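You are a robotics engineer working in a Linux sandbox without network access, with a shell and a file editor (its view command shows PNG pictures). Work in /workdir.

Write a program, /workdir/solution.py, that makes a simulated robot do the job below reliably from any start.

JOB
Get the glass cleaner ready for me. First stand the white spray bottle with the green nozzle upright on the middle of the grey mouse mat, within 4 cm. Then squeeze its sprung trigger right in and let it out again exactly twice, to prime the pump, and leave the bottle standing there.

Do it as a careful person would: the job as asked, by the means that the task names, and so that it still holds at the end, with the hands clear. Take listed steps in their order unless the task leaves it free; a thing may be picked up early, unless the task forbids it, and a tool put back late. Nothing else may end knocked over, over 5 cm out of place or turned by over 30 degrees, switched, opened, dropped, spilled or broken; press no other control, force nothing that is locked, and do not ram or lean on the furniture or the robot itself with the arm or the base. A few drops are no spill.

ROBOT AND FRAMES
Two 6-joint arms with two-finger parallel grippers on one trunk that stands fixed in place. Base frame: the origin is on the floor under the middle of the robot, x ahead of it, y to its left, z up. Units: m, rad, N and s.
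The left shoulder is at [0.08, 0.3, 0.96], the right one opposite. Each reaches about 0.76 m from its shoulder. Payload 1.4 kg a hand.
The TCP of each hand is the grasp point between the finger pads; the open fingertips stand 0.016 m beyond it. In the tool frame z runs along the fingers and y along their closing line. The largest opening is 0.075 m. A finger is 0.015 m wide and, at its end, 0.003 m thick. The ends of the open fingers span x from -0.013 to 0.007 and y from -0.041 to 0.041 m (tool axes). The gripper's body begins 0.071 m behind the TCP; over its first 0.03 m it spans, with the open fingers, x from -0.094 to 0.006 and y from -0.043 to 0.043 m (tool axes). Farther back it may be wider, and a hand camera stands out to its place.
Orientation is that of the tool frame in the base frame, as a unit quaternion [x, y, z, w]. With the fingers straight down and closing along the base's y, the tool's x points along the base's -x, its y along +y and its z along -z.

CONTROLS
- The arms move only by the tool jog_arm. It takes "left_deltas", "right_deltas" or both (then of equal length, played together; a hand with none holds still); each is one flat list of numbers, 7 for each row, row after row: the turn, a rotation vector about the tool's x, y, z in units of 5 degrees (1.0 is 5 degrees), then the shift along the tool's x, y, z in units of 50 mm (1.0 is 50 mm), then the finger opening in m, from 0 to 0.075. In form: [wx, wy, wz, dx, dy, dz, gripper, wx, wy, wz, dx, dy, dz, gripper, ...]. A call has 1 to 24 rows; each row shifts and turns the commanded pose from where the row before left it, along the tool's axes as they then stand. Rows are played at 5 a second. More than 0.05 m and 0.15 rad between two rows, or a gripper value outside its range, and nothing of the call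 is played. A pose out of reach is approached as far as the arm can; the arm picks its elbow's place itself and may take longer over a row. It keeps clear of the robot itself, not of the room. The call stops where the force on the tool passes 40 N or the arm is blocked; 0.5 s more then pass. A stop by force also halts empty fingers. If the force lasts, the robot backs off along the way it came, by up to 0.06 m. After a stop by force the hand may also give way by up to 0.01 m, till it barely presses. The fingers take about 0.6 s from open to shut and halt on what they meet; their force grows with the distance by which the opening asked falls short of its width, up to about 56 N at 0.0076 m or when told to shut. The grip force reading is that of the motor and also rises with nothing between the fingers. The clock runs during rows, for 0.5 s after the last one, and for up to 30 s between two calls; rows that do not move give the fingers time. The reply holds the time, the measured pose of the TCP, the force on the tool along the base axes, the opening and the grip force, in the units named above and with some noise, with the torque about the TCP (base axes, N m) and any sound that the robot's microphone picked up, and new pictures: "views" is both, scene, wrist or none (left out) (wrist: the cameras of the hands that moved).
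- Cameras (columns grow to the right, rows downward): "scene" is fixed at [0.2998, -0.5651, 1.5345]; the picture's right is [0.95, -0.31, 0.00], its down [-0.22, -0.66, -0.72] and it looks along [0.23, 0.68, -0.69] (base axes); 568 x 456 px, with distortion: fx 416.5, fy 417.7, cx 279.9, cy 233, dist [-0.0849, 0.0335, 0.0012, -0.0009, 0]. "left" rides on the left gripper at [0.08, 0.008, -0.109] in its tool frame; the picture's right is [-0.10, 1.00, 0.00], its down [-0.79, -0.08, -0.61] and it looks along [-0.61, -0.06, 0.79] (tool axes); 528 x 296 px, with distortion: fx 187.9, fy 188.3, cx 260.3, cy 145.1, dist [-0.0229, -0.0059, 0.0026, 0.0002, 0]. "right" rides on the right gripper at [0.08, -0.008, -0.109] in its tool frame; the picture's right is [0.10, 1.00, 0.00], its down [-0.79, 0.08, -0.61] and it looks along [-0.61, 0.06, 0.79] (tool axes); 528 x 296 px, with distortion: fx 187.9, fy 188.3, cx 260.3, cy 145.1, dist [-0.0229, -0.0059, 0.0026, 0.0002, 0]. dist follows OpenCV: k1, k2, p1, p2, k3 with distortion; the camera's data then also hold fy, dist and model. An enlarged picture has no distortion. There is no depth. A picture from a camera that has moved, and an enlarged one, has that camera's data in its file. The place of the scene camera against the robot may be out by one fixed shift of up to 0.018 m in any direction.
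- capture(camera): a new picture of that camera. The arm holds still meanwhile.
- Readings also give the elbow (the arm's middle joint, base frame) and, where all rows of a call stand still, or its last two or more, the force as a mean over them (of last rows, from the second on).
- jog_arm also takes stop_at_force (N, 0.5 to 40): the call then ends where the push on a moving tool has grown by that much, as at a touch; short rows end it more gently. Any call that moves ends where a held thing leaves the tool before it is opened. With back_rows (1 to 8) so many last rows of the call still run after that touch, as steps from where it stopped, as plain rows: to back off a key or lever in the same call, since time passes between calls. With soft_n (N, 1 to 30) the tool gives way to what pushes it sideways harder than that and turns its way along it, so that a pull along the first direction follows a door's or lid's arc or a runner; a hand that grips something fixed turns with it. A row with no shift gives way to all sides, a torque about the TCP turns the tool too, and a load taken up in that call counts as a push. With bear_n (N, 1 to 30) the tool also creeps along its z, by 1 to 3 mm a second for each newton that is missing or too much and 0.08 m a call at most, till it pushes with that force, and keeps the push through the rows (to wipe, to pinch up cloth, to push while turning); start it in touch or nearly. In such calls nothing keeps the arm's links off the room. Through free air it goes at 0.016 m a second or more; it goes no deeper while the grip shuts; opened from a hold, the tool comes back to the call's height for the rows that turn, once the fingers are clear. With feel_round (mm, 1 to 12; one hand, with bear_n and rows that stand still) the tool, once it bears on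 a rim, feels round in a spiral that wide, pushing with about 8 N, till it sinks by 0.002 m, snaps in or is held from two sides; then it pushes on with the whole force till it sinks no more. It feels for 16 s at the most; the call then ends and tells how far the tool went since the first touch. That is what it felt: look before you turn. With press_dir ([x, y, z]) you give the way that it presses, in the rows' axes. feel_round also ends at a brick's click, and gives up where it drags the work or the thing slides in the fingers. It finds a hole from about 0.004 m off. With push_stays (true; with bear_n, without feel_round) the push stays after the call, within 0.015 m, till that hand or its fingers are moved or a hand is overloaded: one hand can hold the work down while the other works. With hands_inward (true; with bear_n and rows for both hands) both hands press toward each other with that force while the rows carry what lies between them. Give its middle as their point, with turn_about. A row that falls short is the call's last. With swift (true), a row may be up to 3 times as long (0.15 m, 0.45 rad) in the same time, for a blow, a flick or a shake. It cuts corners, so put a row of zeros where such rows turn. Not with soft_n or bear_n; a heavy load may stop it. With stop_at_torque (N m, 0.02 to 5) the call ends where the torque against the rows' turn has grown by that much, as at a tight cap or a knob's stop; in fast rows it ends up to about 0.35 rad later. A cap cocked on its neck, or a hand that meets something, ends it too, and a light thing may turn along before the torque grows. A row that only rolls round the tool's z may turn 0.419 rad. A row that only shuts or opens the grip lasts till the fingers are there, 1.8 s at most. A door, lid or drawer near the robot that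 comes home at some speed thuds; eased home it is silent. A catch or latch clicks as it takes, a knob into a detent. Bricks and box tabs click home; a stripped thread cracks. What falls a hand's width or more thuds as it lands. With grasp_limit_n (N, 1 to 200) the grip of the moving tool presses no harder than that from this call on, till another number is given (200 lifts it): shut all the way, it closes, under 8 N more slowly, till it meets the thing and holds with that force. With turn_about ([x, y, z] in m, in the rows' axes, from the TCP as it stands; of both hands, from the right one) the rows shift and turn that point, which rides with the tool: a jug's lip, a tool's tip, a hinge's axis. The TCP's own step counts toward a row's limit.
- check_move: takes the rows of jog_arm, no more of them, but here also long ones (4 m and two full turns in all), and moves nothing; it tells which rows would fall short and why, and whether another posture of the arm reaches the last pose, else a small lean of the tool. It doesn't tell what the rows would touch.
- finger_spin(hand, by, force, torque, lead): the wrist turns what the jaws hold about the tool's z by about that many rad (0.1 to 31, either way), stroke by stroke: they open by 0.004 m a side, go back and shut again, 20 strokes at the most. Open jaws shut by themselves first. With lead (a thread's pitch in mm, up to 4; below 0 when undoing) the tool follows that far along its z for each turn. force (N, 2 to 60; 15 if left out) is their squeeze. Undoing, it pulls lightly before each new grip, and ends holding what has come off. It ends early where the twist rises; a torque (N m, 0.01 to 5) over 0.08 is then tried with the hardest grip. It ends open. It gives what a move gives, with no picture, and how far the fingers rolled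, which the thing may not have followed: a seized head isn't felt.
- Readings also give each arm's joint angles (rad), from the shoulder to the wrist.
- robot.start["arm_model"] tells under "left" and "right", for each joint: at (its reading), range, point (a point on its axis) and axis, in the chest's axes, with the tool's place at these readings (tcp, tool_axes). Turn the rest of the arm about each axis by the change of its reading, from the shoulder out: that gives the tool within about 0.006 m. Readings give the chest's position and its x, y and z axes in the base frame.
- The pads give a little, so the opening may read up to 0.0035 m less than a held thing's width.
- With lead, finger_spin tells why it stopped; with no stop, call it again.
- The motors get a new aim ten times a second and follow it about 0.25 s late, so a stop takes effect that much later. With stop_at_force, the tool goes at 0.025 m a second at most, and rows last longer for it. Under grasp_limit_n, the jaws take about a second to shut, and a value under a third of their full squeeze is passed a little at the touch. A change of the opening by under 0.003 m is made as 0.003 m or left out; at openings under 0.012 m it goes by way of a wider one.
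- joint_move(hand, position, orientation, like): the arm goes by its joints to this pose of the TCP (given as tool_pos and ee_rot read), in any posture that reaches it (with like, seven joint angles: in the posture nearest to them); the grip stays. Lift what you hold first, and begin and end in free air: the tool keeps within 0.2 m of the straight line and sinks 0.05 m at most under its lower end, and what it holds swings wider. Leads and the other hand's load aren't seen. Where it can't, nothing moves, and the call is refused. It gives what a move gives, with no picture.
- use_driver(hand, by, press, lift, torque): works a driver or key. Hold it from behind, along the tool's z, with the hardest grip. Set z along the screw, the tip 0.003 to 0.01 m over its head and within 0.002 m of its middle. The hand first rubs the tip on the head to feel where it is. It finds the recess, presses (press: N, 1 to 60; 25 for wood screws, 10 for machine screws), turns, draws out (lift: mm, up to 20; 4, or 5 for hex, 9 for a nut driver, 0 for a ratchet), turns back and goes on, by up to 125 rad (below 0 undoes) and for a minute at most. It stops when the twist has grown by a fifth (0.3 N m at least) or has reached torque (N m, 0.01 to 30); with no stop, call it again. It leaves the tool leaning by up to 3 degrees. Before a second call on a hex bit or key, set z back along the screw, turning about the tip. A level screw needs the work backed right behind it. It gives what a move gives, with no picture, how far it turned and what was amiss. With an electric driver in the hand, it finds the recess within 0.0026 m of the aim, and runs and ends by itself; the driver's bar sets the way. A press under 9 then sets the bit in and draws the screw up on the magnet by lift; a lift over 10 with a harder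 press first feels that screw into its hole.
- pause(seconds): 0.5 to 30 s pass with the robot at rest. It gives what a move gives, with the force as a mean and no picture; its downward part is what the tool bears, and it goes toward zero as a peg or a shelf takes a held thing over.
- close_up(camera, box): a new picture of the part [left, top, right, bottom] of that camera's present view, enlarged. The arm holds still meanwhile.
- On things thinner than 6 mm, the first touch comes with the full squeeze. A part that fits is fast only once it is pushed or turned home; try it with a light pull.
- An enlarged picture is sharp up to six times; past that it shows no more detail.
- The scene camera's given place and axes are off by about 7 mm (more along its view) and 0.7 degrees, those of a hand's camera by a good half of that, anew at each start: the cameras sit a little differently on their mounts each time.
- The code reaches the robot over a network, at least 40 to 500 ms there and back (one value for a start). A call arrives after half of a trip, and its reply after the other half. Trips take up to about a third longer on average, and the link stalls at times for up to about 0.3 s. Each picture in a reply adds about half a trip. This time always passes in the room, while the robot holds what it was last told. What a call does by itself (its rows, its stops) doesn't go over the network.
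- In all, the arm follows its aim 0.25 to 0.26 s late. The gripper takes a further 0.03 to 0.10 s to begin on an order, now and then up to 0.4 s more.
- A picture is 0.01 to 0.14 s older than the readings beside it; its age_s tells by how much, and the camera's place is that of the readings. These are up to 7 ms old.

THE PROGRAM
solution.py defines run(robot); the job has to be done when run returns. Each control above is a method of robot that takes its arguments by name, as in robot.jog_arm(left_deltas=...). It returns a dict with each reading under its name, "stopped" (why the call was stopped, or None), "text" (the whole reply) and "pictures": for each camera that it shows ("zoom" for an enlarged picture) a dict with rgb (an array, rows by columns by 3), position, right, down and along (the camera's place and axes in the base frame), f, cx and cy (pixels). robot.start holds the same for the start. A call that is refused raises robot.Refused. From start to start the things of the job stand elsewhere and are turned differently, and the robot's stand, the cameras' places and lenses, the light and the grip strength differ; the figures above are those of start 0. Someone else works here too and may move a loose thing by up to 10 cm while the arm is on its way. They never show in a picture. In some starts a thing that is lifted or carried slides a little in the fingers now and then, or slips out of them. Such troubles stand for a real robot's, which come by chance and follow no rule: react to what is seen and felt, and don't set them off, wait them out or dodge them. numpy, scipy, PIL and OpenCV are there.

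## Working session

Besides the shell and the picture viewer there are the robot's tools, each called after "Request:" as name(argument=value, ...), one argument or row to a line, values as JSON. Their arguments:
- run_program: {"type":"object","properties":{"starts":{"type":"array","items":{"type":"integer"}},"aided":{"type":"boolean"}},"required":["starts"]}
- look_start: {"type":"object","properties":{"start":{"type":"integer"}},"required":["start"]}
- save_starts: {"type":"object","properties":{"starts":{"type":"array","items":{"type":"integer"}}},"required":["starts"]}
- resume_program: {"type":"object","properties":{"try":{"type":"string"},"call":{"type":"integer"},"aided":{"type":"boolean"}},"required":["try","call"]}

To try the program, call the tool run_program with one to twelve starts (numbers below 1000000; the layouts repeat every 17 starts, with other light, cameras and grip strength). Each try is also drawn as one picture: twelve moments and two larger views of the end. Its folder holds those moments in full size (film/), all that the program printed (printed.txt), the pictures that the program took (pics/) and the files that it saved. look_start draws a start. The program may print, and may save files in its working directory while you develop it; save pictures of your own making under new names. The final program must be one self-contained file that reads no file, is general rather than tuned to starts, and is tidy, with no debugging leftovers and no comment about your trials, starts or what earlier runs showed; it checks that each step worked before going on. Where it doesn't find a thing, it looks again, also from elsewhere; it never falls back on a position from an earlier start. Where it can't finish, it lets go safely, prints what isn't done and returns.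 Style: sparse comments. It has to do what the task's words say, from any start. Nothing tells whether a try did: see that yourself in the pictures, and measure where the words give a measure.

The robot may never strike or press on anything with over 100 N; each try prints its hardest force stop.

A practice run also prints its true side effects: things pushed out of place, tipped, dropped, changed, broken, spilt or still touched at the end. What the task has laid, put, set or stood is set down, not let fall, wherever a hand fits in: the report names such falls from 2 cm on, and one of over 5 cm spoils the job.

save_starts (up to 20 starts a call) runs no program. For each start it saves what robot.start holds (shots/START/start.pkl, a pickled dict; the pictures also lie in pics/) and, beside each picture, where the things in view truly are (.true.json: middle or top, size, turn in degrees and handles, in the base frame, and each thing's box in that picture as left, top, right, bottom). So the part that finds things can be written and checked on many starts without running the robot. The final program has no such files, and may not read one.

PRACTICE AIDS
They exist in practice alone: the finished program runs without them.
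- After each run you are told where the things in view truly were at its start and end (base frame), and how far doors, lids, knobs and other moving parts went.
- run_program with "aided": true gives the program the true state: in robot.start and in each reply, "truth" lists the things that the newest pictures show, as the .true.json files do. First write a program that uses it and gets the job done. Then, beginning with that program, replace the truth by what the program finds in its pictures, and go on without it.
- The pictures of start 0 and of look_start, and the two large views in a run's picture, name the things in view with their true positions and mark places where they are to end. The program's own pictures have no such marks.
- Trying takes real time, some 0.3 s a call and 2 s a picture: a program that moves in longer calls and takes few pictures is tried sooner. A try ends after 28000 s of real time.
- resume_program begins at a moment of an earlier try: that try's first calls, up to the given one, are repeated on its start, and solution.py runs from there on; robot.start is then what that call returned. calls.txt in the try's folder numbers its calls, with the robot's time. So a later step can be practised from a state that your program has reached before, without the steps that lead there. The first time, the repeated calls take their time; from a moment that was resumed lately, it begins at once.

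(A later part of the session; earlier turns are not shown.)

View /workdir/pics/b.png

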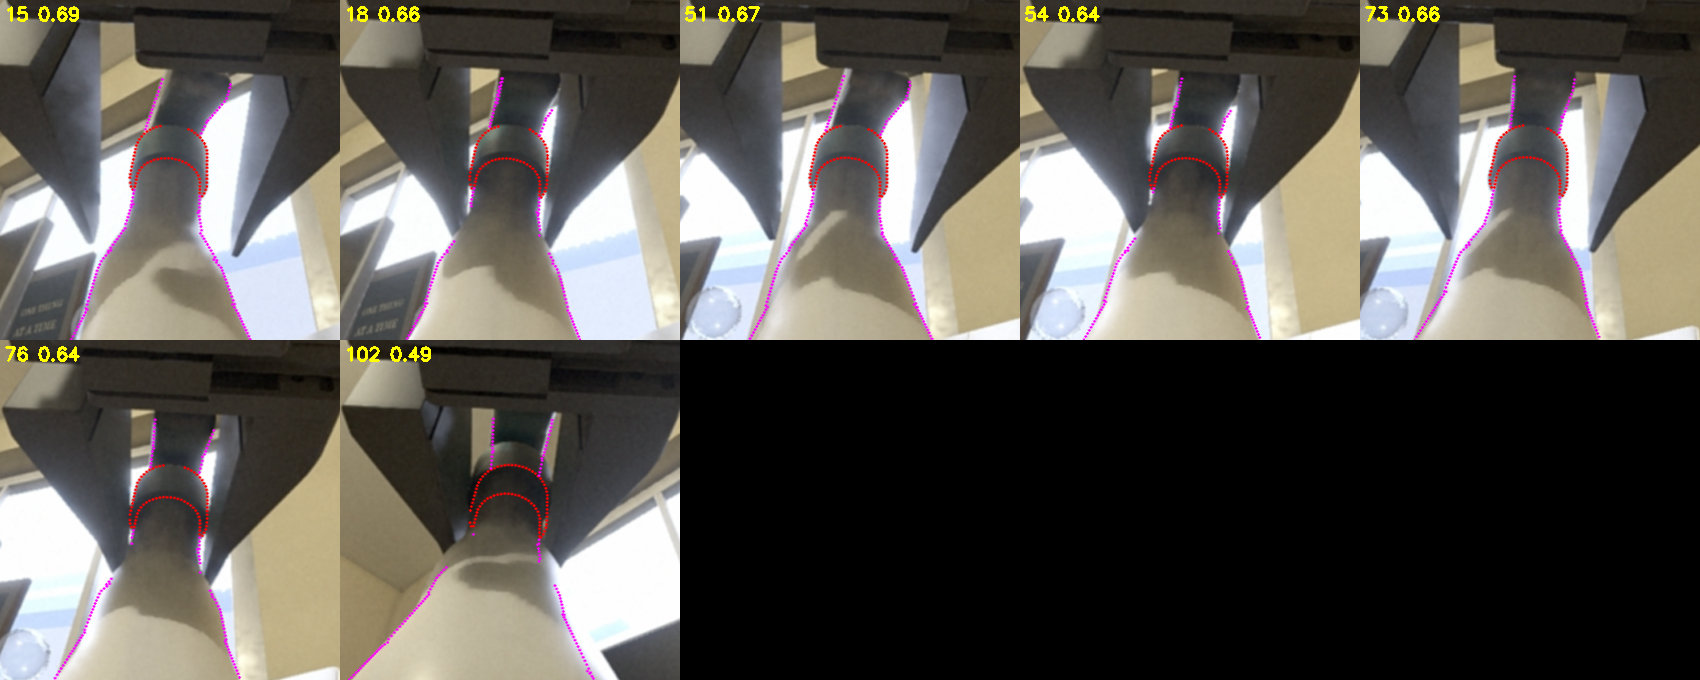

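```bash
cd /workdir && ls && cat build.sh && wc -l src/* && cat src/00_head.py src/10_view.py src/20_bottle.py
```

```text
build.sh
dev
pics
runs
shots
solution.py
src
start0
#!/bin/sh
cd /workdir; cat src/*.py > solution.py; [ "$1" = spy ] && cat dev/spy.py >> solution.py; python3 -c "import ast;ast.parse(open('solution.py').read())"
   65 src/00_head.py
   89 src/10_view.py
  232 src/20_bottle.py
   67 src/25_mat.py
   48 src/30_fingers.py
  210 src/40_hand.py
  210 src/50_job.py
  921 total
"""Stand the spray bottle on the mouse mat and prime its pump with two squeezes."""
from functools import lru_cache

import cv2
import numpy as np
from scipy.spatial import ConvexHull
from scipy.spatial.transform import Rotation

MM = 0.001
DEG = np.pi / 180
DESK = 0.80
MAT_SIZE = np.array([0.23, 0.19])
MAT_TOP = DESK + 0.003
OPEN = 0.075
UP = np.array([0.0, 0.0, 1.0])


class Trouble(Exception):
    """A step did not work."""


# ---------------------------------------------------------------- geometry

def rot(vector):
    return cv2.Rodrigues(np.asarray(vector, float))[0]


def rotvec(R):
    return Rotation.from_matrix(R).as_rotvec()


def frame(R=np.eye(3), p=(0, 0, 0)):
    T = np.eye(4)
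    T[:3, :3], T[:3, 3] = R, p
    return T


def inverse(T):
    return frame(T[:3, :3].T, -T[:3, :3].T @ T[:3, 3])


def apply(T, points):
    return np.asarray(points) @ T[:3, :3].T + T[:3, 3]


def shifted(T, offset):
    return frame(T[:3, :3], T[:3, 3] + offset)


def unit(v):
    return v / (np.linalg.norm(v, axis=-1, keepdims=True) + 1e-12)


def wrap(angle):
    return (angle + np.pi) % (2 * np.pi) - np.pi


def heading(v):
    return np.arctan2(v[1], v[0])


def gap(a, b):
    return float(np.hypot(a[0] - b[0], a[1] - b[1]))


# ---------------------------------------------------------------- pictures

def camera_pose(picture):
    axes = np.array([picture["right"], picture["down"], picture["along"]]).T
    return frame(Rotation.from_matrix(axes).as_matrix(), picture["position"])


class View:
    """A picture without distortion, with the camera's pose."""

    def __init__(self, picture, pose=None):
        self.f = np.array([picture["f"], picture.get("fy", picture["f"])], float)
        self.centre = np.array([picture["cx"], picture["cy"]], float)
        self.pose = camera_pose(picture) if pose is None else pose
        self.eye = self.pose[:3, 3]
        rgb = np.asarray(picture["rgb"], np.uint8)
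        if picture.get("dist") is not None:
            K = np.array([[self.f[0], 0, self.centre[0]], [0, self.f[1], self.centre[1]], [0, 0, 1]])
            rgb = cv2.undistort(rgb, K, np.asarray(picture["dist"], float))
        self.size = np.array(rgb.shape[1::-1])
        self.rgb = cv2.GaussianBlur(rgb.astype(np.float32), (0, 0), 0.7)
        r, g, b = cv2.split(np.log(self.rgb + 10))
        green = [g - (1 - k) * r - k * b for k in (0.22, 0.42)]
        green = np.minimum(*(x - np.median(x) for x in green))
        self.teal = np.clip((green - 0.04) / 0.12, 0, 1) * (self.rgb[..., 0] < 225)

    def project(self, points):
        local = apply(inverse(self.pose), points)
        return self.centre + self.f * local[..., :2] / np.maximum(local[..., 2:], 1e-3)

    def rays(self, pixels):
        flat = (np.asarray(pixels, float) - self.centre) / self.f
        return unit(np.concatenate([flat, np.ones_like(flat[..., :1])], -1) @ self.pose[:3, :3].T)

    def scale(self, point):
        """Pixels per metre at a point."""
        return self.f[0] / max(apply(inverse(self.pose), point)[2], 0.02)

    def shows(self, pixels):
        return np.all((pixels > 2) & (pixels < self.size - 3), axis=-1)


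def sample(image, pixels):
    return cv2.remap(image, pixels.astype(np.float32), None, cv2.INTER_LINEAR, borderMode=cv2.BORDER_REPLICATE)


def find_edges(view, pixels, normals, teal_side, reach):
    """Offset along each normal to the best edge, and how clear that edge is (0 to 1)."""
    steps = np.arange(-reach - 3, reach + 4)
    line = pixels[:, None] + steps[:, None] * normals[:, None]
    colour, teal = sample(view.rgb, line), sample(view.teal, line)
    change = np.linalg.norm(colour[:, 4:-2] - colour[:, 2:-4], axis=-1)
    contrast = change / (colour[:, 3:-3].mean(-1) + 25)
    fall = np.clip((teal[:, :-6] - teal[:, 6:]) * teal_side[:, None], 0, 1)
    strength = np.tanh(contrast * 5) * np.where(teal_side[:, None] != 0, 0.7 + 0.3 * fall, 1)
    padded = np.pad(change, ((0, 0), (1, 1)), constant_values=np.inf)
    peak = (change >= padded[:, :-2]) & (change > padded[:, 2:])
    score = strength * peak * np.exp(-0.7 * (steps[3:-3] / reach) ** 2)
    rows, best = np.arange(len(pixels)), np.clip(score.argmax(1), 1, 2 * reach - 1)
    a, b, c = (change[rows, best + k] for k in (-1, 0, 1))
    fine = np.clip(0.5 * (c - a) / np.maximum(2 * b - a - c, 1e-3), -0.5, 0.5)
    return best - reach + fine, (strength * peak)[rows, best]


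def fit_edges(view, outline, pose, prior, about, spread, reaches):
    """Move a model until its outline lies on the picture's edges; returns the pose and the share that fits."""
    share = 0.0
    for reach in reaches:
        points, normals, teal_side, weight = outline(pose)
        if len(points) < 12:
            return pose, 0.0
        pixels = view.project(apply(pose, points))
        offsets, clarity = find_edges(view, pixels, normals, teal_side, reach)
        targets = pixels + offsets[:, None] * normals
        for _ in range(4):
            world, pivot = apply(pose, points), apply(pose, about)
            pixels = view.project(world)
            miss = ((targets - pixels) * normals).sum(1)
            slope = np.stack([((view.project(world + 1e-5 * e) - pixels) * normals).sum(1) for e in np.eye(3)], 1) / 1e-5
            J = np.hstack([slope, np.cross(world - pivot, slope)])
            w = 0.3 * weight * clarity / (1 + (miss / (0.25 * reach)) ** 2) / max(1.0, 0.1 * reach) ** 2
            drift = np.r_[apply(prior, about) - pivot, rotvec(prior[:3, :3] @ pose[:3, :3].T)]
            step = np.linalg.solve((J.T * w) @ J + np.diag(spread ** -2.0), (J.T * w) @ miss + drift / spread ** 2)
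            R = rot(step[3:]) @ pose[:3, :3]
            pose = frame(R, pivot + step[:3] - R @ about)
        share = np.average(clarity / (1 + (miss / 1.5) ** 4), weights=weight)
    return pose, share


# ---------------------------------------------------------------- the bottle
# Its frame: origin under the neck, x the way the nozzle points, z up. Profiles are in mm.

COLLAR = np.array([0, 0, 0.216])
PIVOT = np.array([0.0355, 0, 0.248])
STROKE = 20 * DEG
NOZZLE = [(45, 251.5), (57.8, 251.5), (57.8, 266.2), (45, 266.2)]
TRIGGER = [[(39.2, 199.6), (44.3, 200.3), (46.9, 219), (40.2, 220.7)],
           [(40.2, 220.7), (46.9, 219), (40.2, 246), (31.4, 244)]]
HEAD = [[(-14.8, 237.2), (12, 238.3), (44.5, 248.7), (43.3, 269.7), (-23.1, 266.2), (-31.1, 260.3), (-33.4, 254.3)],
        [(-14.8, 237.2), (-33.4, 254.3), (-39.7, 229.5), (-34.1, 224.9)]]
FLASK = [(207.4, 13.6, 13.6, 2), (188, 13.6, 13.6, 2), (175, 14.8, 14.7, 2.5), (158, 24.1, 20.5, 2.4),
         (140, 33.8, 21.3, 2.5), (120, 44.3, 26.1, 2.4), (100, 52.8, 29.1, 3), (0, 52.8, 29.1, 3)]
FAR_SPREAD = np.array([0.05, 0.05, 0.002, DEG, DEG, 1])
NEAR_SPREAD = np.array([0.05, 0.05, 0.05, 4 * DEG, 4 * DEG, 1])
TRACK_SPREAD = np.array([0.005, 0.005, 0.005, 1.5 * DEG, 1.5 * DEG, 3 * DEG])


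class Solid:
    """A convex part; edges of weight 0 only hide what lies behind."""

    def __init__(self, points, teal=False, weight=1.0):
        hull = ConvexHull(points)
        self.points, self.teal, self.weight = points[hull.vertices], teal, weight
        self.planes = np.unique(hull.equations.round(6), axis=0)


def rings(*levels):
    """Rounded sections, each given as height, half length, half width and squareness."""
    t = np.arange(24) * np.pi / 12
    c, s = np.cos(t), np.sin(t)
    return MM * np.vstack([np.c_[np.c_[a * c, b * s] / (abs(c) ** n + abs(s) ** n)[:, None] ** (1 / n), np.full(24, h)]
                           for h, a, b, n in levels])


def slab(profile, half, bevel):
    profile = np.array(profile, float)
    along = unit(np.roll(profile, -1, 0) - profile)
    inner = profile + 1.4 * bevel * unit(along - np.roll(along, 1, 0))
    layers = [(profile, half - bevel), (profile, bevel - half), (inner, half), (inner, -half)]
    return MM * np.vstack([np.c_[p[:, 0], np.full(len(p), y), p[:, 1]] for p, y in layers])


@lru_cache(None)
def bottle_parts(pull=0.0):
    """The bottle's solids, with the trigger pulled in by an angle."""
    swung = frame(p=PIVOT) @ frame(rot([0, pull, 0])) @ frame(p=-PIVOT)
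    return [
        Solid(rings((207.4, 16.5, 16.5, 2), (225.7, 16.5, 16.5, 2)), teal=True),
        Solid(rings((225.7, 10.5, 10.5, 2), (241, 10.5, 10.5, 2)), teal=True, weight=0.5),
        Solid(slab(NOZZLE, 7.9, 0.6), teal=True),
        *(Solid(apply(swung, slab(profile, 6.8, 0.6)), teal=True) for profile in TRIGGER),
        *(Solid(slab(profile, 11.6, 1), weight=0.6) for profile in HEAD),
        *(Solid(rings(*pair), weight=0.5) for pair in zip(FLASK[:-2], FLASK[1:])),
        Solid(rings(*FLASK[-2:]), weight=0),
    ]


def first_hit(parts, view, pose, pixels):
    """Index of the part seen at each pixel, or -1."""
    eye = apply(inverse(pose), view.eye)
    rays = (view.rays(pixels) @ pose[:3, :3]).astype(np.float32)
    nearest, index = np.full(rays.shape[:-1], np.inf), np.full(rays.shape[:-1], -1)
    for i, part in enumerate(parts):
        planes = part.planes.astype(np.float32)
        rate = rays @ planes[:, :3].T + np.float32(1e-9)
        t = -(planes[:, :3] @ eye + planes[:, 3]).astype(np.float32) / rate
        enter, leave = np.where(rate < 0, t, 0).max(-1), np.where(rate > 0, t, np.inf).min(-1)
        hit = (enter < leave) & (enter < nearest)
        nearest[hit], index[hit] = enter[hit], i
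    return index


def teal_parts(parts):
    return np.array([part.teal for part in parts] + [False])


def silhouette(parts, view, pose):
    """Model points on the visible outlines, with their normals, teal side and weight."""
    scale = view.scale(apply(pose, COLLAR))
    points, normals, owner = [], [], []
    for i, part in enumerate(parts):
        if not part.weight:
            continue
        pixels = view.project(apply(pose, part.points))
        ring = cv2.convexHull(pixels.astype(np.float32), returnPoints=False).ravel()
        ring = np.r_[ring, ring[0]]
        sides = np.diff(pixels[ring], axis=0)
        run = np.r_[0, np.cumsum(np.linalg.norm(sides, axis=1))]
        spacing = max(1.5, 1.6 * MM * scale)
        at = np.arange(spacing / 2, run[-1], spacing)
        k = np.searchsorted(run, at) - 1
        t = ((at - run[k]) / (run[k + 1] - run[k]))[:, None]
        points.append(part.points[ring[k]] * (1 - t) + part.points[ring[k + 1]] * t)
        normals.append(unit(sides[k])[:, ::-1] * [1, -1])
        owner.append(np.full(len(at), i))
    points, normals, owner = np.vstack(points), np.vstack(normals), np.concatenate(owner)
    pixels = view.project(apply(pose, points))
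    inner, outer = first_hit(parts, view, pose, np.stack([pixels - s * scale * MM * normals for s in (0.5, -1.0)]))
    teal = teal_parts(parts)
    teal_side = teal[inner].astype(int) - teal[outer]
    keep = (inner == owner) & ((teal_side != 0) | (outer < 0)) & view.shows(pixels)
    weight = np.array([part.weight for part in parts])[owner]
    return points[keep], normals[keep], teal_side[keep], weight[keep]


def head_patch(view, pose, margin=0):
    """A grid of pixels, about 2.5 mm apart, that covers the head."""
    collar = apply(pose, COLLAR)
    step = 2.5 * MM * view.scale(collar)
    ticks = np.arange(-30 - margin, 31 + margin) * step
    return view.project(collar) + np.stack(np.meshgrid(ticks, ticks), -1), step


def teal_overlap(parts, view, pose):
    grid, _ = head_patch(view, pose)
    shown = view.shows(grid)
    model, seen = teal_parts(parts)[first_hit(parts, view, pose, grid)] * shown, sample(view.teal, grid) * shown
    return 2 * (model * seen).sum() / (model.sum() + seen.sum() + 5)


def refine_bottle(view, pose, prior, spread, parts):
    """Fit the bottle to the picture; returns its pose and the share of its outline that fits."""
    scale = view.scale(apply(pose, COLLAR))
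    reaches = [max(3, int(r * MM * scale)) for r in (6, 6, 4, 4, 2.5, 2.5, 1.5, 1.5)]
    return fit_edges(view, lambda T: silhouette(parts, view, T), pose, prior, COLLAR, spread, reaches)


def slid_onto_edges(view, pose, parts, span):
    """The pose, shifted across and along the line of sight by up to span to where its outline meets most edges."""
    collar = apply(pose, COLLAR)
    points, normals, _, weight = silhouette(parts, view, pose)
    if len(points) < 12:
        return pose
    middle, scale = view.project(collar), view.scale(collar)
    light = cv2.GaussianBlur(np.log(view.rgb.mean(-1) + 15), (0, 0), 0.8 * MM * scale)
    ticks = np.arange(-span, span + MM, 1.5 * MM) * scale
    shifts = np.stack(np.meshgrid(ticks, ticks), -1).reshape(-1, 1, 2)
    guesses = []
    for nearer in np.linspace(-span, span, 5):
        zoom = 1 + nearer / np.linalg.norm(collar - view.eye)
        pixels = middle + zoom * (view.project(apply(pose, points)) - middle) + shifts
        outside, inside = (sample(light, pixels + s * MM * scale * normals) for s in (1, -1))
        marks = np.tanh(5 * np.abs(outside - inside)) @ weight
        place = view.eye + view.rays(middle + shifts[marks.argmax(), 0]) * np.linalg.norm(collar - view.eye) / zoom
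        guesses.append((marks.max(), shifted(pose, place - collar)))
    return max(guesses, key=lambda g: g[0])[1]


def track_bottle(view, prior, parts):
    """The bottle within some 2 cm of where it is expected, and the share of its outline that fits."""
    plain = refine_bottle(view, prior, prior, TRACK_SPREAD, parts)
    slid = refine_bottle(view, slid_onto_edges(view, prior, parts, 0.02), prior, TRACK_SPREAD, parts)
    return slid if slid[1] > plain[1] + 0.04 else plain


def upright(collar, yaw):
    return frame(rot([0, 0, yaw]), collar - COLLAR)


def match_head(view, collar, yaws, zooms):
    """Coarse guesses, best first, for a bottle whose collar is near a point."""
    parts = bottle_parts()
    teal = teal_parts(parts)
    grid, _ = head_patch(view, upright(collar, 0))
    wide, step = head_patch(view, upright(collar, 0), margin=7)
    middle = view.project(collar)
    blurred = cv2.GaussianBlur(view.teal, (0, 0), 0.5 * step)
    seen = [sample(blurred, middle + (wide - middle) * zoom) for zoom in zooms]
    guesses = []
    for yaw in yaws:
        model = teal[first_hit(parts, view, upright(collar, yaw), grid)].astype(np.float32)
        model = cv2.GaussianBlur(model, (0, 0), 0.6)
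        for zoom, patch in zip(zooms, seen):
            _, mark, _, at = cv2.minMaxLoc(cv2.matchTemplate(patch, model, cv2.TM_CCORR_NORMED))
            ray = view.rays(middle + (np.array(at) - 7) * step * zoom)
            guesses.append((mark, upright(view.eye + ray * np.linalg.norm(collar - view.eye) / zoom, yaw)))
    return sorted(guesses, key=lambda g: -g[0])


def teal_blobs(view):
    """The thickest spot of each teal patch, with its radius, biggest first."""
    mask = (view.teal > 0.45).astype(np.uint8)
    count, labels = cv2.connectedComponents(mask)
    depth = cv2.distanceTransform(cv2.morphologyEx(mask, cv2.MORPH_CLOSE, np.ones((3, 3), np.uint8)), cv2.DIST_L2, 5)
    blobs = []
    for i in range(1, count):
        here = np.where(labels == i, depth, 0)
        blobs.append((np.argwhere(here > 0.95 * here.max())[0, ::-1].astype(float), float(here.max())))
    return sorted((b for b in blobs if b[1] > 1.8), key=lambda b: -b[1])


def best_bottle(view, collars, zooms, spread):
    yaws = np.arange(-180, 180, 15) * DEG
    guesses = sorted((g for c in collars for g in match_head(view, c, yaws, zooms)), key=lambda g: -g[0])
    picked = []
    for mark, pose in guesses:
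        if mark > 0.75 * guesses[0][0] and len(picked) < 5 and all(
                abs(wrap(heading(pose[:, 0]) - heading(p[:, 0]))) > 20 * DEG or gap(pose[:, 3], p[:, 3]) > 0.06
                for p in picked):
            picked.append(pose)
    fits = [refine_bottle(view, pose, pose, spread, bottle_parts()) for pose in picked]
    fits = [(pose, (share + teal_overlap(bottle_parts(), view, pose)) / 2) for pose, share in fits]
    return max(fits, key=lambda fit: fit[1], default=(None, 0.0))


def on_desk(point):
    return 0.25 < point[0] < 0.95 and abs(point[1]) < 0.65


def bottle_from_afar(view):
    """The standing bottle in a picture of the scene camera."""
    collars = []
    for pixel, radius in teal_blobs(view):
        ray = view.rays(pixel)
        collar = view.eye + ray * (DESK + COLLAR[2] - view.eye[2]) / min(ray[2], -0.05)
        if on_desk(collar) and 5 * MM < radius / view.scale(collar) < 22 * MM:
            collars.append(collar)
    return best_bottle(view, collars[:8], [1.0], FAR_SPREAD)


def bottle_from_near(view):
    """The standing bottle in a picture of a hand's camera."""
    collars = []
    for pixel, radius in teal_blobs(view)[:3]:
        ray = view.rays(pixel)
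        collar = view.eye + ray * view.f[0] * 0.011 / radius / (ray @ view.pose[:3, 2])
        if abs(collar[2] - DESK - COLLAR[2]) < 0.15 and np.linalg.norm(collar - view.eye) < 0.8:
            collars.append(collar)
    return best_bottle(view, collars, 1.12 ** np.arange(-3, 7), NEAR_SPREAD)
```

```bash
cd /workdir && cat src/25_mat.py src/30_fingers.py src/40_hand.py
```

```text
# ---------------------------------------------------------------- the mat

def bottle_mask(view, bottle):
    """The pixels that the bottle hides."""
    mask = np.zeros(view.size[::-1], np.float32)
    for part in bottle_parts() if bottle is not None else []:
        cv2.fillConvexPoly(mask, cv2.convexHull(view.project(apply(bottle, part.points)).astype(np.int32)), 1)
    return cv2.dilate(mask, np.ones((7, 7)))


def mat_edges(view, pose, hidden):
    """Points along the mat's straight edges, with their normals in the picture."""
    corners = np.c_[np.array([(1, 1), (-1, 1), (-1, -1), (1, -1), (1, 1)]) * MAT_SIZE / 2, np.zeros(5)]
    t = np.linspace(0.08, 0.92, 30)[:, None]
    points = np.vstack([a + t * (b - a) for a, b in zip(corners, corners[1:])])
    pixels = view.project(apply(pose, points))
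    along = np.repeat(unit(pixels[29::30] - pixels[::30]), 30, axis=0)
    keep = view.shows(pixels) & (apply(inverse(view.pose) @ pose, points)[:, 2] > 0.02)
    keep &= sample(hidden, pixels[None])[0] < 0.5
    return points[keep], along[keep, ::-1] * [1, -1], np.zeros(keep.sum()), np.ones(keep.sum())


def mat_guesses(view, hidden, last):
    """Marks and poses of the mat-sized rectangles that are plain, grey and edged, best first."""
    cell = 5 * MM
    ticks = np.arange(-120, 121) * cell
    grid = np.stack([*np.meshgrid(ticks, ticks), np.zeros((len(ticks),) * 2)], -1)
    shade = np.log(view.rgb + 15) @ np.float32([[0.33, -2.0, -1.5], [0.33, 0, 3.0], [0.33, 2.0, -1.5]])
    length, width = np.round(MAT_SIZE / cell / 2).astype(int)
    guesses = []
    for yaw in np.arange(0, 180, 4) * DEG:
        plane = frame(rot([0, 0, yaw]), [0.52, 0.1, MAT_TOP])
        world = apply(plane, grid)
        pixels = view.project(world)
        shown = view.shows(pixels) & ((world - view.eye) @ view.pose[:3, 2] > 0.02)
        middle = (np.abs(world[..., 0] - 0.52) < 0.24) & (np.abs(world[..., 1] - 0.1) < 0.42)
        if not (shown & middle).any():
            continue
        top = sample(shade, pixels)
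        across, down = (np.linalg.norm(np.roll(top, 1, k) - np.roll(top, -1, k), axis=-1) for k in (1, 0))
        bluer = top[..., 1] - np.median(top[shown & middle, 1])
        plain = shown * np.clip(bluer / 0.15, 0, 1) / (1 + (np.hypot(across, down) / 0.12) ** 4) * (top[..., 0] > 3.9)
        ends, sides = (shown * np.tanh(np.maximum(s * (across - down), 0) / 0.15) for s in (1, -1))
        behind = sample(hidden, pixels) > 0.5
        plain[behind], ends[behind], sides[behind] = 0.7, 0.5, 0.5
        ends, sides = cv2.blur(ends, (1, 2 * width - 5)), cv2.blur(sides, (2 * length - 5, 1))
        edged = sum(np.roll(ends, s * length, 1) + np.roll(sides, s * width, 0) for s in (1, -1)) / 4
        marks = middle * edged * cv2.blur(plain, (2 * length - 3, 2 * width - 3))
        if last is not None:
            marks *= 1 + 0.4 * (np.linalg.norm(world - last[:3, 3], axis=-1) < 0.012)
        at = np.unravel_index(marks.argmax(), marks.shape)
        guesses.append((np.sqrt(max(marks[at], 0)), frame(plane[:3, :3], world[at])))
    return sorted(guesses, key=lambda g: -g[0])


def mat_in(view, bottle=None, last=None):
    """The mat's pose and a mark from 0 to about 1; the place where it was last seen needs less proof."""
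    hidden = bottle_mask(view, bottle)
    guesses = mat_guesses(view, hidden, last)
    if not guesses:
        return None, 0.0
    mark, guess = guesses[0]
    reaches = [max(3, int(r * MM * view.scale(guess[:3, 3]))) for r in (10, 8, 6, 5)]
    spread = np.array([0.02, 0.02, 0.001, 0.3 * DEG, 0.3 * DEG, 0.2])
    return fit_edges(view, lambda T: mat_edges(view, T, hidden), guess, guess, np.zeros(3), spread, reaches)[0], mark


# ---------------------------------------------------------------- the fingers
# A finger's outline as its camera sees it, in the tool frame, with y counted from the inner face.

FINGER = MM * np.array([(6.5, 19.2, -42), (6.5, 11.7, -24), (6.5, 6.7, -12), (6.5, 4.1, 3), (6.5, 1.9, 14.8),
                        (4.6, 0, 16.4), (-4.9, 0, 16.6), (-10.4, 0, 12), (-25.2, 0, -8), (-37.7, 0, -28)])
FINGER_ROOT = MM * np.array([(6.5, 19, -68), (6.5, 0, -68), (-58, 0, -58)])
PALM = MM * np.array([(x, y, z) for x in (-94, 8) for y in (-43, 43) for z in (-100, -62)])


def finger_outlines(opening):
    return [(FINGER + [0, opening / 2, 0]) * [1, side, 1] for side in (1, -1)]


def hand_solids(pose, opening):
    roots = [(FINGER_ROOT + [0, opening / 2, 0]) * [1, side, 1] for side in (1, -1)]
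    shapes = [np.vstack(pair) for pair in zip(finger_outlines(opening), roots)] + [PALM]
    return [Solid(apply(pose, shape), weight=0) for shape in shapes]


def finger_edges(view, pose, opening):
    points, normals = [], []
    for chain, side in zip(finger_outlines(opening), (1, -1)):
        pixels = view.project(apply(pose, chain))
        for i, along in enumerate(np.diff(pixels, axis=0)):
            n = max(2, int(np.linalg.norm(along) / 3))
            points.append(np.linspace(chain[i], chain[i + 1], 2 * n + 1)[1::2])
            normals.append(np.tile(side * unit(along)[::-1] * [-1, 1], (n, 1)))
    points, normals = np.vstack(points), np.vstack(normals)
    keep = view.shows(view.project(apply(pose, points)))
    return points[keep], normals[keep], np.zeros(keep.sum()), np.ones(keep.sum())


def fingers_in(view, opening):
    """Where the fingers are in a view posed in the tool frame, and the share of their outline that fits."""
    points, normals, _, _ = finger_edges(view, np.eye(4), opening)
    pixels, tips = view.project(points), np.array([0, 0, 0.01])
    scale = view.scale(tips)
    light = cv2.GaussianBlur(np.log(view.rgb[..., :2].mean(-1) + 15), (0, 0), 0.4 * MM * scale)
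    ticks = np.arange(-12, 12.1, 0.6) * MM * scale
    shifts = np.stack(np.meshgrid(ticks, ticks), -1).reshape(-1, 1, 2)
    outside, inside = (sample(light, pixels + shifts + s * MM * scale * normals) for s in (1, -1))
    shift = shifts[np.tanh(4 * (outside - inside)).mean(1).argmax(), 0]
    pose = frame(p=view.pose[:3, :2] @ shift / scale)
    reaches = [max(3, int(r * MM * scale)) for r in (3, 2.5, 2, 1.5, 1, 1)]
    spread = np.array([0.004] * 3 + [0.4 * DEG] * 3)
    return fit_edges(view, lambda T: finger_edges(view, T, opening), pose, np.eye(4), view.eye, spread, reaches)


# ---------------------------------------------------------------- the arms

WRIST = np.array([-0.044, 0, -0.167])
UPPER_ARM, FOREARM, WRIST_LINK, SHOULDER = 0.264, 0.252, 0.074, 0.02
WEIGHT = 9.8
PART_WEIGHT = 3.0
HAND_POINTS = np.array([(0, y, z) for y in (-0.04, 0, 0.04) for z in (0.016, -0.03, -0.08, -0.13, -0.18, -0.24)])


def level(yaw, pitch=0.0):
    """Fingers horizontal with the camera beneath; a positive pitch lowers the tips."""
    return rot([0, 0, yaw]) @ rot([0, np.pi / 2 + pitch, 0])


def drawn_back(pose, distance):
    return shifted(pose, -distance * unit(pose[:3, 2] * [1, 1, 0]))


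def between(a, b, t):
    return frame(a[:3, :3] @ rot(t * rotvec(a[:3, :3].T @ b[:3, :3])), a[:3, 3] + t * (b[:3, 3] - a[:3, 3]))


def ease(t):
    return t * t * (3 - 2 * t)


def zoom_on(robot, camera, view, point, radius):
    """An enlarged picture of what lies round a point."""
    half = np.clip(radius * view.scale(point), 25, view.size[1] / 2 - 1)
    middle = np.clip(view.project(point), half, view.size - half)
    return robot.close_up(camera=camera, box=np.r_[middle - half, middle + half].tolist())["pictures"]["zoom"]


class Hand:
    """One arm. Its poses are the readings, corrected by the lean that its camera has shown."""

    def __init__(self, robot, side):
        self.robot, self.side, self.sign = robot, side, 1 if side == "left" else -1
        self.reply, self.opening, self.lean = robot.start, OPEN, np.zeros(2)
        joints = np.array(robot.start["arm_model"][side]["point"]) + robot.start["chest position"]
        self.base = np.r_[joints[0, :2], joints[1, 2]]
        self.aim = self.pose
        self.lens = robot.start["pictures"][side]
        self.mount = inverse(self.pose) @ camera_pose(self.lens)
        self.calibrated = False

    def read(self, name):
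        return np.array(self.reply[f"{self.side}_{name}"])

    @property
    def pose(self):
        return self.leaned(frame(Rotation.from_quat(self.read("ee_rot")).as_matrix(), self.read("tool_pos")), 1)

    @property
    def width(self):
        return float(self.read("grip_width"))

    def hinge(self, pose):
        """The common direction of the shoulder's, elbow's and wrist's axes."""
        return unit(np.cross(UP, apply(pose, WRIST) - self.base))

    def leaned(self, pose, sign):
        pitch, roll = sign * self.lean
        return frame(rot(pitch * self.hinge(pose)) @ pose[:3, :3] @ rot([0, 0, roll]), pose[:3, 3])

    def braced(self, pose, load):
        """Where to aim so that the soft joints hold a level pose under a load."""
        hinge = self.hinge(pose)
        out = np.cross(hinge, UP)
        shoulder, wrist = self.base + SHOULDER * out, apply(pose, WRIST) - WRIST_LINK * out
        span = np.linalg.norm(wrist - shoulder)
        corner = np.arccos(min((UPPER_ARM ** 2 + span ** 2 - FOREARM ** 2) / (2 * UPPER_ARM * span), 1))
        elbow = shoulder + rot(-corner * hinge) @ (wrist - shoulder) * UPPER_ARM / span
        aim = pose
        for joint, stiffness in ((wrist, 10), (elbow, 80), (shoulder, 80)):
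            R = rot(-hinge * load * ((pose[:3, 3] - joint) @ out) / stiffness)
            aim = frame(R, joint - R @ joint) @ aim
        return aim

    def strain(self, pose):
        """How near a level pose is to the arm's limits; 1 is out of reach."""
        wrist = apply(pose, WRIST) - self.base
        stretch = np.hypot(np.hypot(*wrist[:2]) - SHOULDER - WRIST_LINK, wrist[2])
        bend = abs(wrap(heading(pose[:, 2]) - heading(wrist)))
        return max((stretch - 0.39) / 0.12, (0.2 - stretch) / 0.09, bend / (80 * DEG))

    def play(self, poses, openings=None):
        """Move the aim by the steps between the poses."""
        self.aim = self.aim @ inverse(poses[0]) @ poses[-1]
        poses = [self.leaned(pose, -1) for pose in poses]
        steps = [inverse(a) @ b for a, b in zip(poses, poses[1:])]
        openings = [self.opening] * len(steps) if openings is None else openings
        rows = [[*rotvec(s[:3, :3]) / (5 * DEG), *s[:3, 3] / 0.05, w] for s, w in zip(steps, openings)]
        self.opening = openings[-1]
        for i in range(0, len(rows), 24):
            self.reply = self.robot.jog_arm(**{f"{self.side}_deltas": np.ravel(rows[i:i + 24]).tolist()})
            if self.reply["stopped"]:
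                self.aim = self.pose
                raise Trouble(f"the {self.side} arm was stopped: {self.reply['stopped']}")

    def go(self, path, speed):
        """Go along path(0..1), easing in and out."""
        poses = [path(t) for t in np.linspace(0, 1, 21)]
        steps = [inverse(a) @ b for a, b in zip(poses, poses[1:])]
        pace = max(max(np.linalg.norm(s[:3, 3]), 0.3 * np.linalg.norm(rotvec(s[:3, :3]))) for s in steps)
        self.play([path(t) for t in ease(np.linspace(0, 1, int(150 * pace / speed) + 3))])

    def move(self, goal, speed):
        start = self.pose
        self.go(lambda t: between(start, goal, t), speed)

    def advance(self, goal, speed):
        """Line up, then end with a straight run ahead, so that the joints' friction always lags the same way."""
        start = self.pose
        run_up = drawn_back(goal, max((goal - start)[:3, 3] @ goal[:3, 2] - 0.02, 0.025))
        self.go(lambda t: between(start, run_up, 2 * t) if t < 0.5 else between(run_up, goal, 2 * t - 1), speed)

    def aim_at(self, aim):
        start = self.aim
        self.go(lambda t: between(start, aim, t), 0.08)

    def hop(self, start, goal, lift):
        """Lift the held bottle, carry it and lower it in one call, as a call may not end with joints sagging so far."""
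        self.aim_at(self.braced(start, PART_WEIGHT))
        rows = np.arange(1, 25)
        pace = np.interp(rows, [3, 7, 16, 20], [0, 1, 1, 0])
        way = np.cumsum(pace) / pace.sum()
        heights = np.interp(rows, [0, 4, 18, 23], [0, lift, lift, 0])
        loads = np.interp(rows, [0, 3, 19, 24], [PART_WEIGHT, WEIGHT, WEIGHT, PART_WEIGHT])
        poses = [shifted(between(start, goal, t), height * UP) for t, height in zip(way, heights)]
        self.play([self.aim] + [self.braced(pose, load) for pose, load in zip(poses, loads)])

    def grip(self, *openings):
        self.play([self.pose] * (len(openings) + 1), openings)

    def swing(self, start, goal, dip, hop):
        """A path that turns about the arm's base, drawn in by dip and raised by hop on the way."""
        ends = []
        for pose in (start, goal):
            wrist = apply(pose, WRIST) - self.base
            ends.append((heading(wrist), frame(rot([0, 0, -heading(wrist)]) @ pose[:3, :3],
                                               [np.hypot(*wrist[:2]), 0, wrist[2]])))

        def path(t):
            bulge = np.sin(np.pi * t)
            local = between(ends[0][1], ends[1][1], ease(t) if dip or hop else t)
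            turn = ends[0][0] + (ease(t) if dip or hop else t) * (ends[1][0] - ends[0][0])
            local = shifted(local, [-dip * bulge, 0, hop * bulge])
            return frame(rot([0, 0, turn]), self.base) @ local @ frame(p=-WRIST)
        return path

    def travel(self, goal, bottle=None):
        """Go to a pose by the plainest way that keeps clear of the bottle."""
        start, ticks = self.pose, np.linspace(0, 1, 25)

        def room(pose):
            if bottle is None:
                return 1.0
            aside = np.linalg.norm((apply(pose, HAND_POINTS) - apply(bottle, COLLAR))[:, :2], axis=1).min()
            return max(aside, pose[2, 3] - DESK - 0.30)

        needed = min(room(start), room(goal), 0.14) - 0.01
        limit = max(self.strain(start), self.strain(goal), 0.95) + 0.02
        paths = [self.swing(start, goal, dip, hop) for hop in (0, 0.3) for dip in (0, 0.04, 0.08, 0.12, 0.16)]
        faults = [max(max(10 * (needed - room(p)), self.strain(p) - limit, 0) for p in map(path, ticks)) for path in paths]
        if min(faults) > 0.3:
            raise Trouble(f"the {self.side} arm has no free way")
        self.go(paths[int(np.argmin(faults))], 0.2)

    def park(self, bottle, yaw):
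        R = level(self.sign * yaw)
        goal = frame(R, self.base + [0, 0, 0.08] + 0.38 * R[:, 2])
        if np.linalg.norm(goal[:3, 3] - self.pose[:3, 3]) > 0.02:
            self.travel(goal, bottle)

    def calibrate(self):
        """Find how the camera really sits, from its view of the open fingers."""
        if not self.calibrated:
            picture = zoom_on(self.robot, self.side, View(self.lens, self.mount), np.array([-0.008, 0, -0.005]), 0.075)
            fingers, share = fingers_in(View(picture, self.mount), self.width)
            if share > 0.75:
                self.mount, self.calibrated = inverse(fingers) @ self.mount, True

    def look(self, bottle, doubt=0.0):
        pose = self.pose @ self.mount
        return View(zoom_on(self.robot, self.side, View(self.lens, pose), apply(bottle, COLLAR), 0.085 + doubt), pose)

    def track(self, view, bottle, pull=0.0):
        """The bottle near where it is expected, or None."""
        seen, share = track_bottle(view, bottle, bottle_parts(pull) + hand_solids(inverse(bottle) @ self.pose, self.width))
        as_expected = np.linalg.norm(apply(seen, COLLAR) - apply(bottle, COLLAR)) < 0.008
        return seen if share > (0.45 if as_expected else 0.55) else None

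    def locate(self, bottle, doubt=0.0):
        """Look at the standing bottle, expected within doubt of a pose. Its upright also gives the hand's lean."""
        view = self.look(bottle, doubt)
        seen = None if doubt else self.track(view, bottle)
        if seen is None:
            seen, mark = bottle_from_near(view)
            if mark < 0.5:
                raise Trouble(f"the {self.side} camera does not see the bottle")
        pose, tilt = self.pose, np.cross(seen[:3, 2], UP)
        if np.linalg.norm(tilt) > np.sin(12 * DEG):
            raise Trouble("the bottle does not look upright")
        axes = np.c_[self.hinge(pose), pose[:3, 2]][:2]
        self.lean = self.lean + np.linalg.solve(axes.T @ axes + 0.5 * np.eye(2), axes.T @ tilt[:2])
        seen = self.pose @ inverse(pose) @ seen
        return upright(apply(seen, COLLAR), heading(seen[:, 0]))
```

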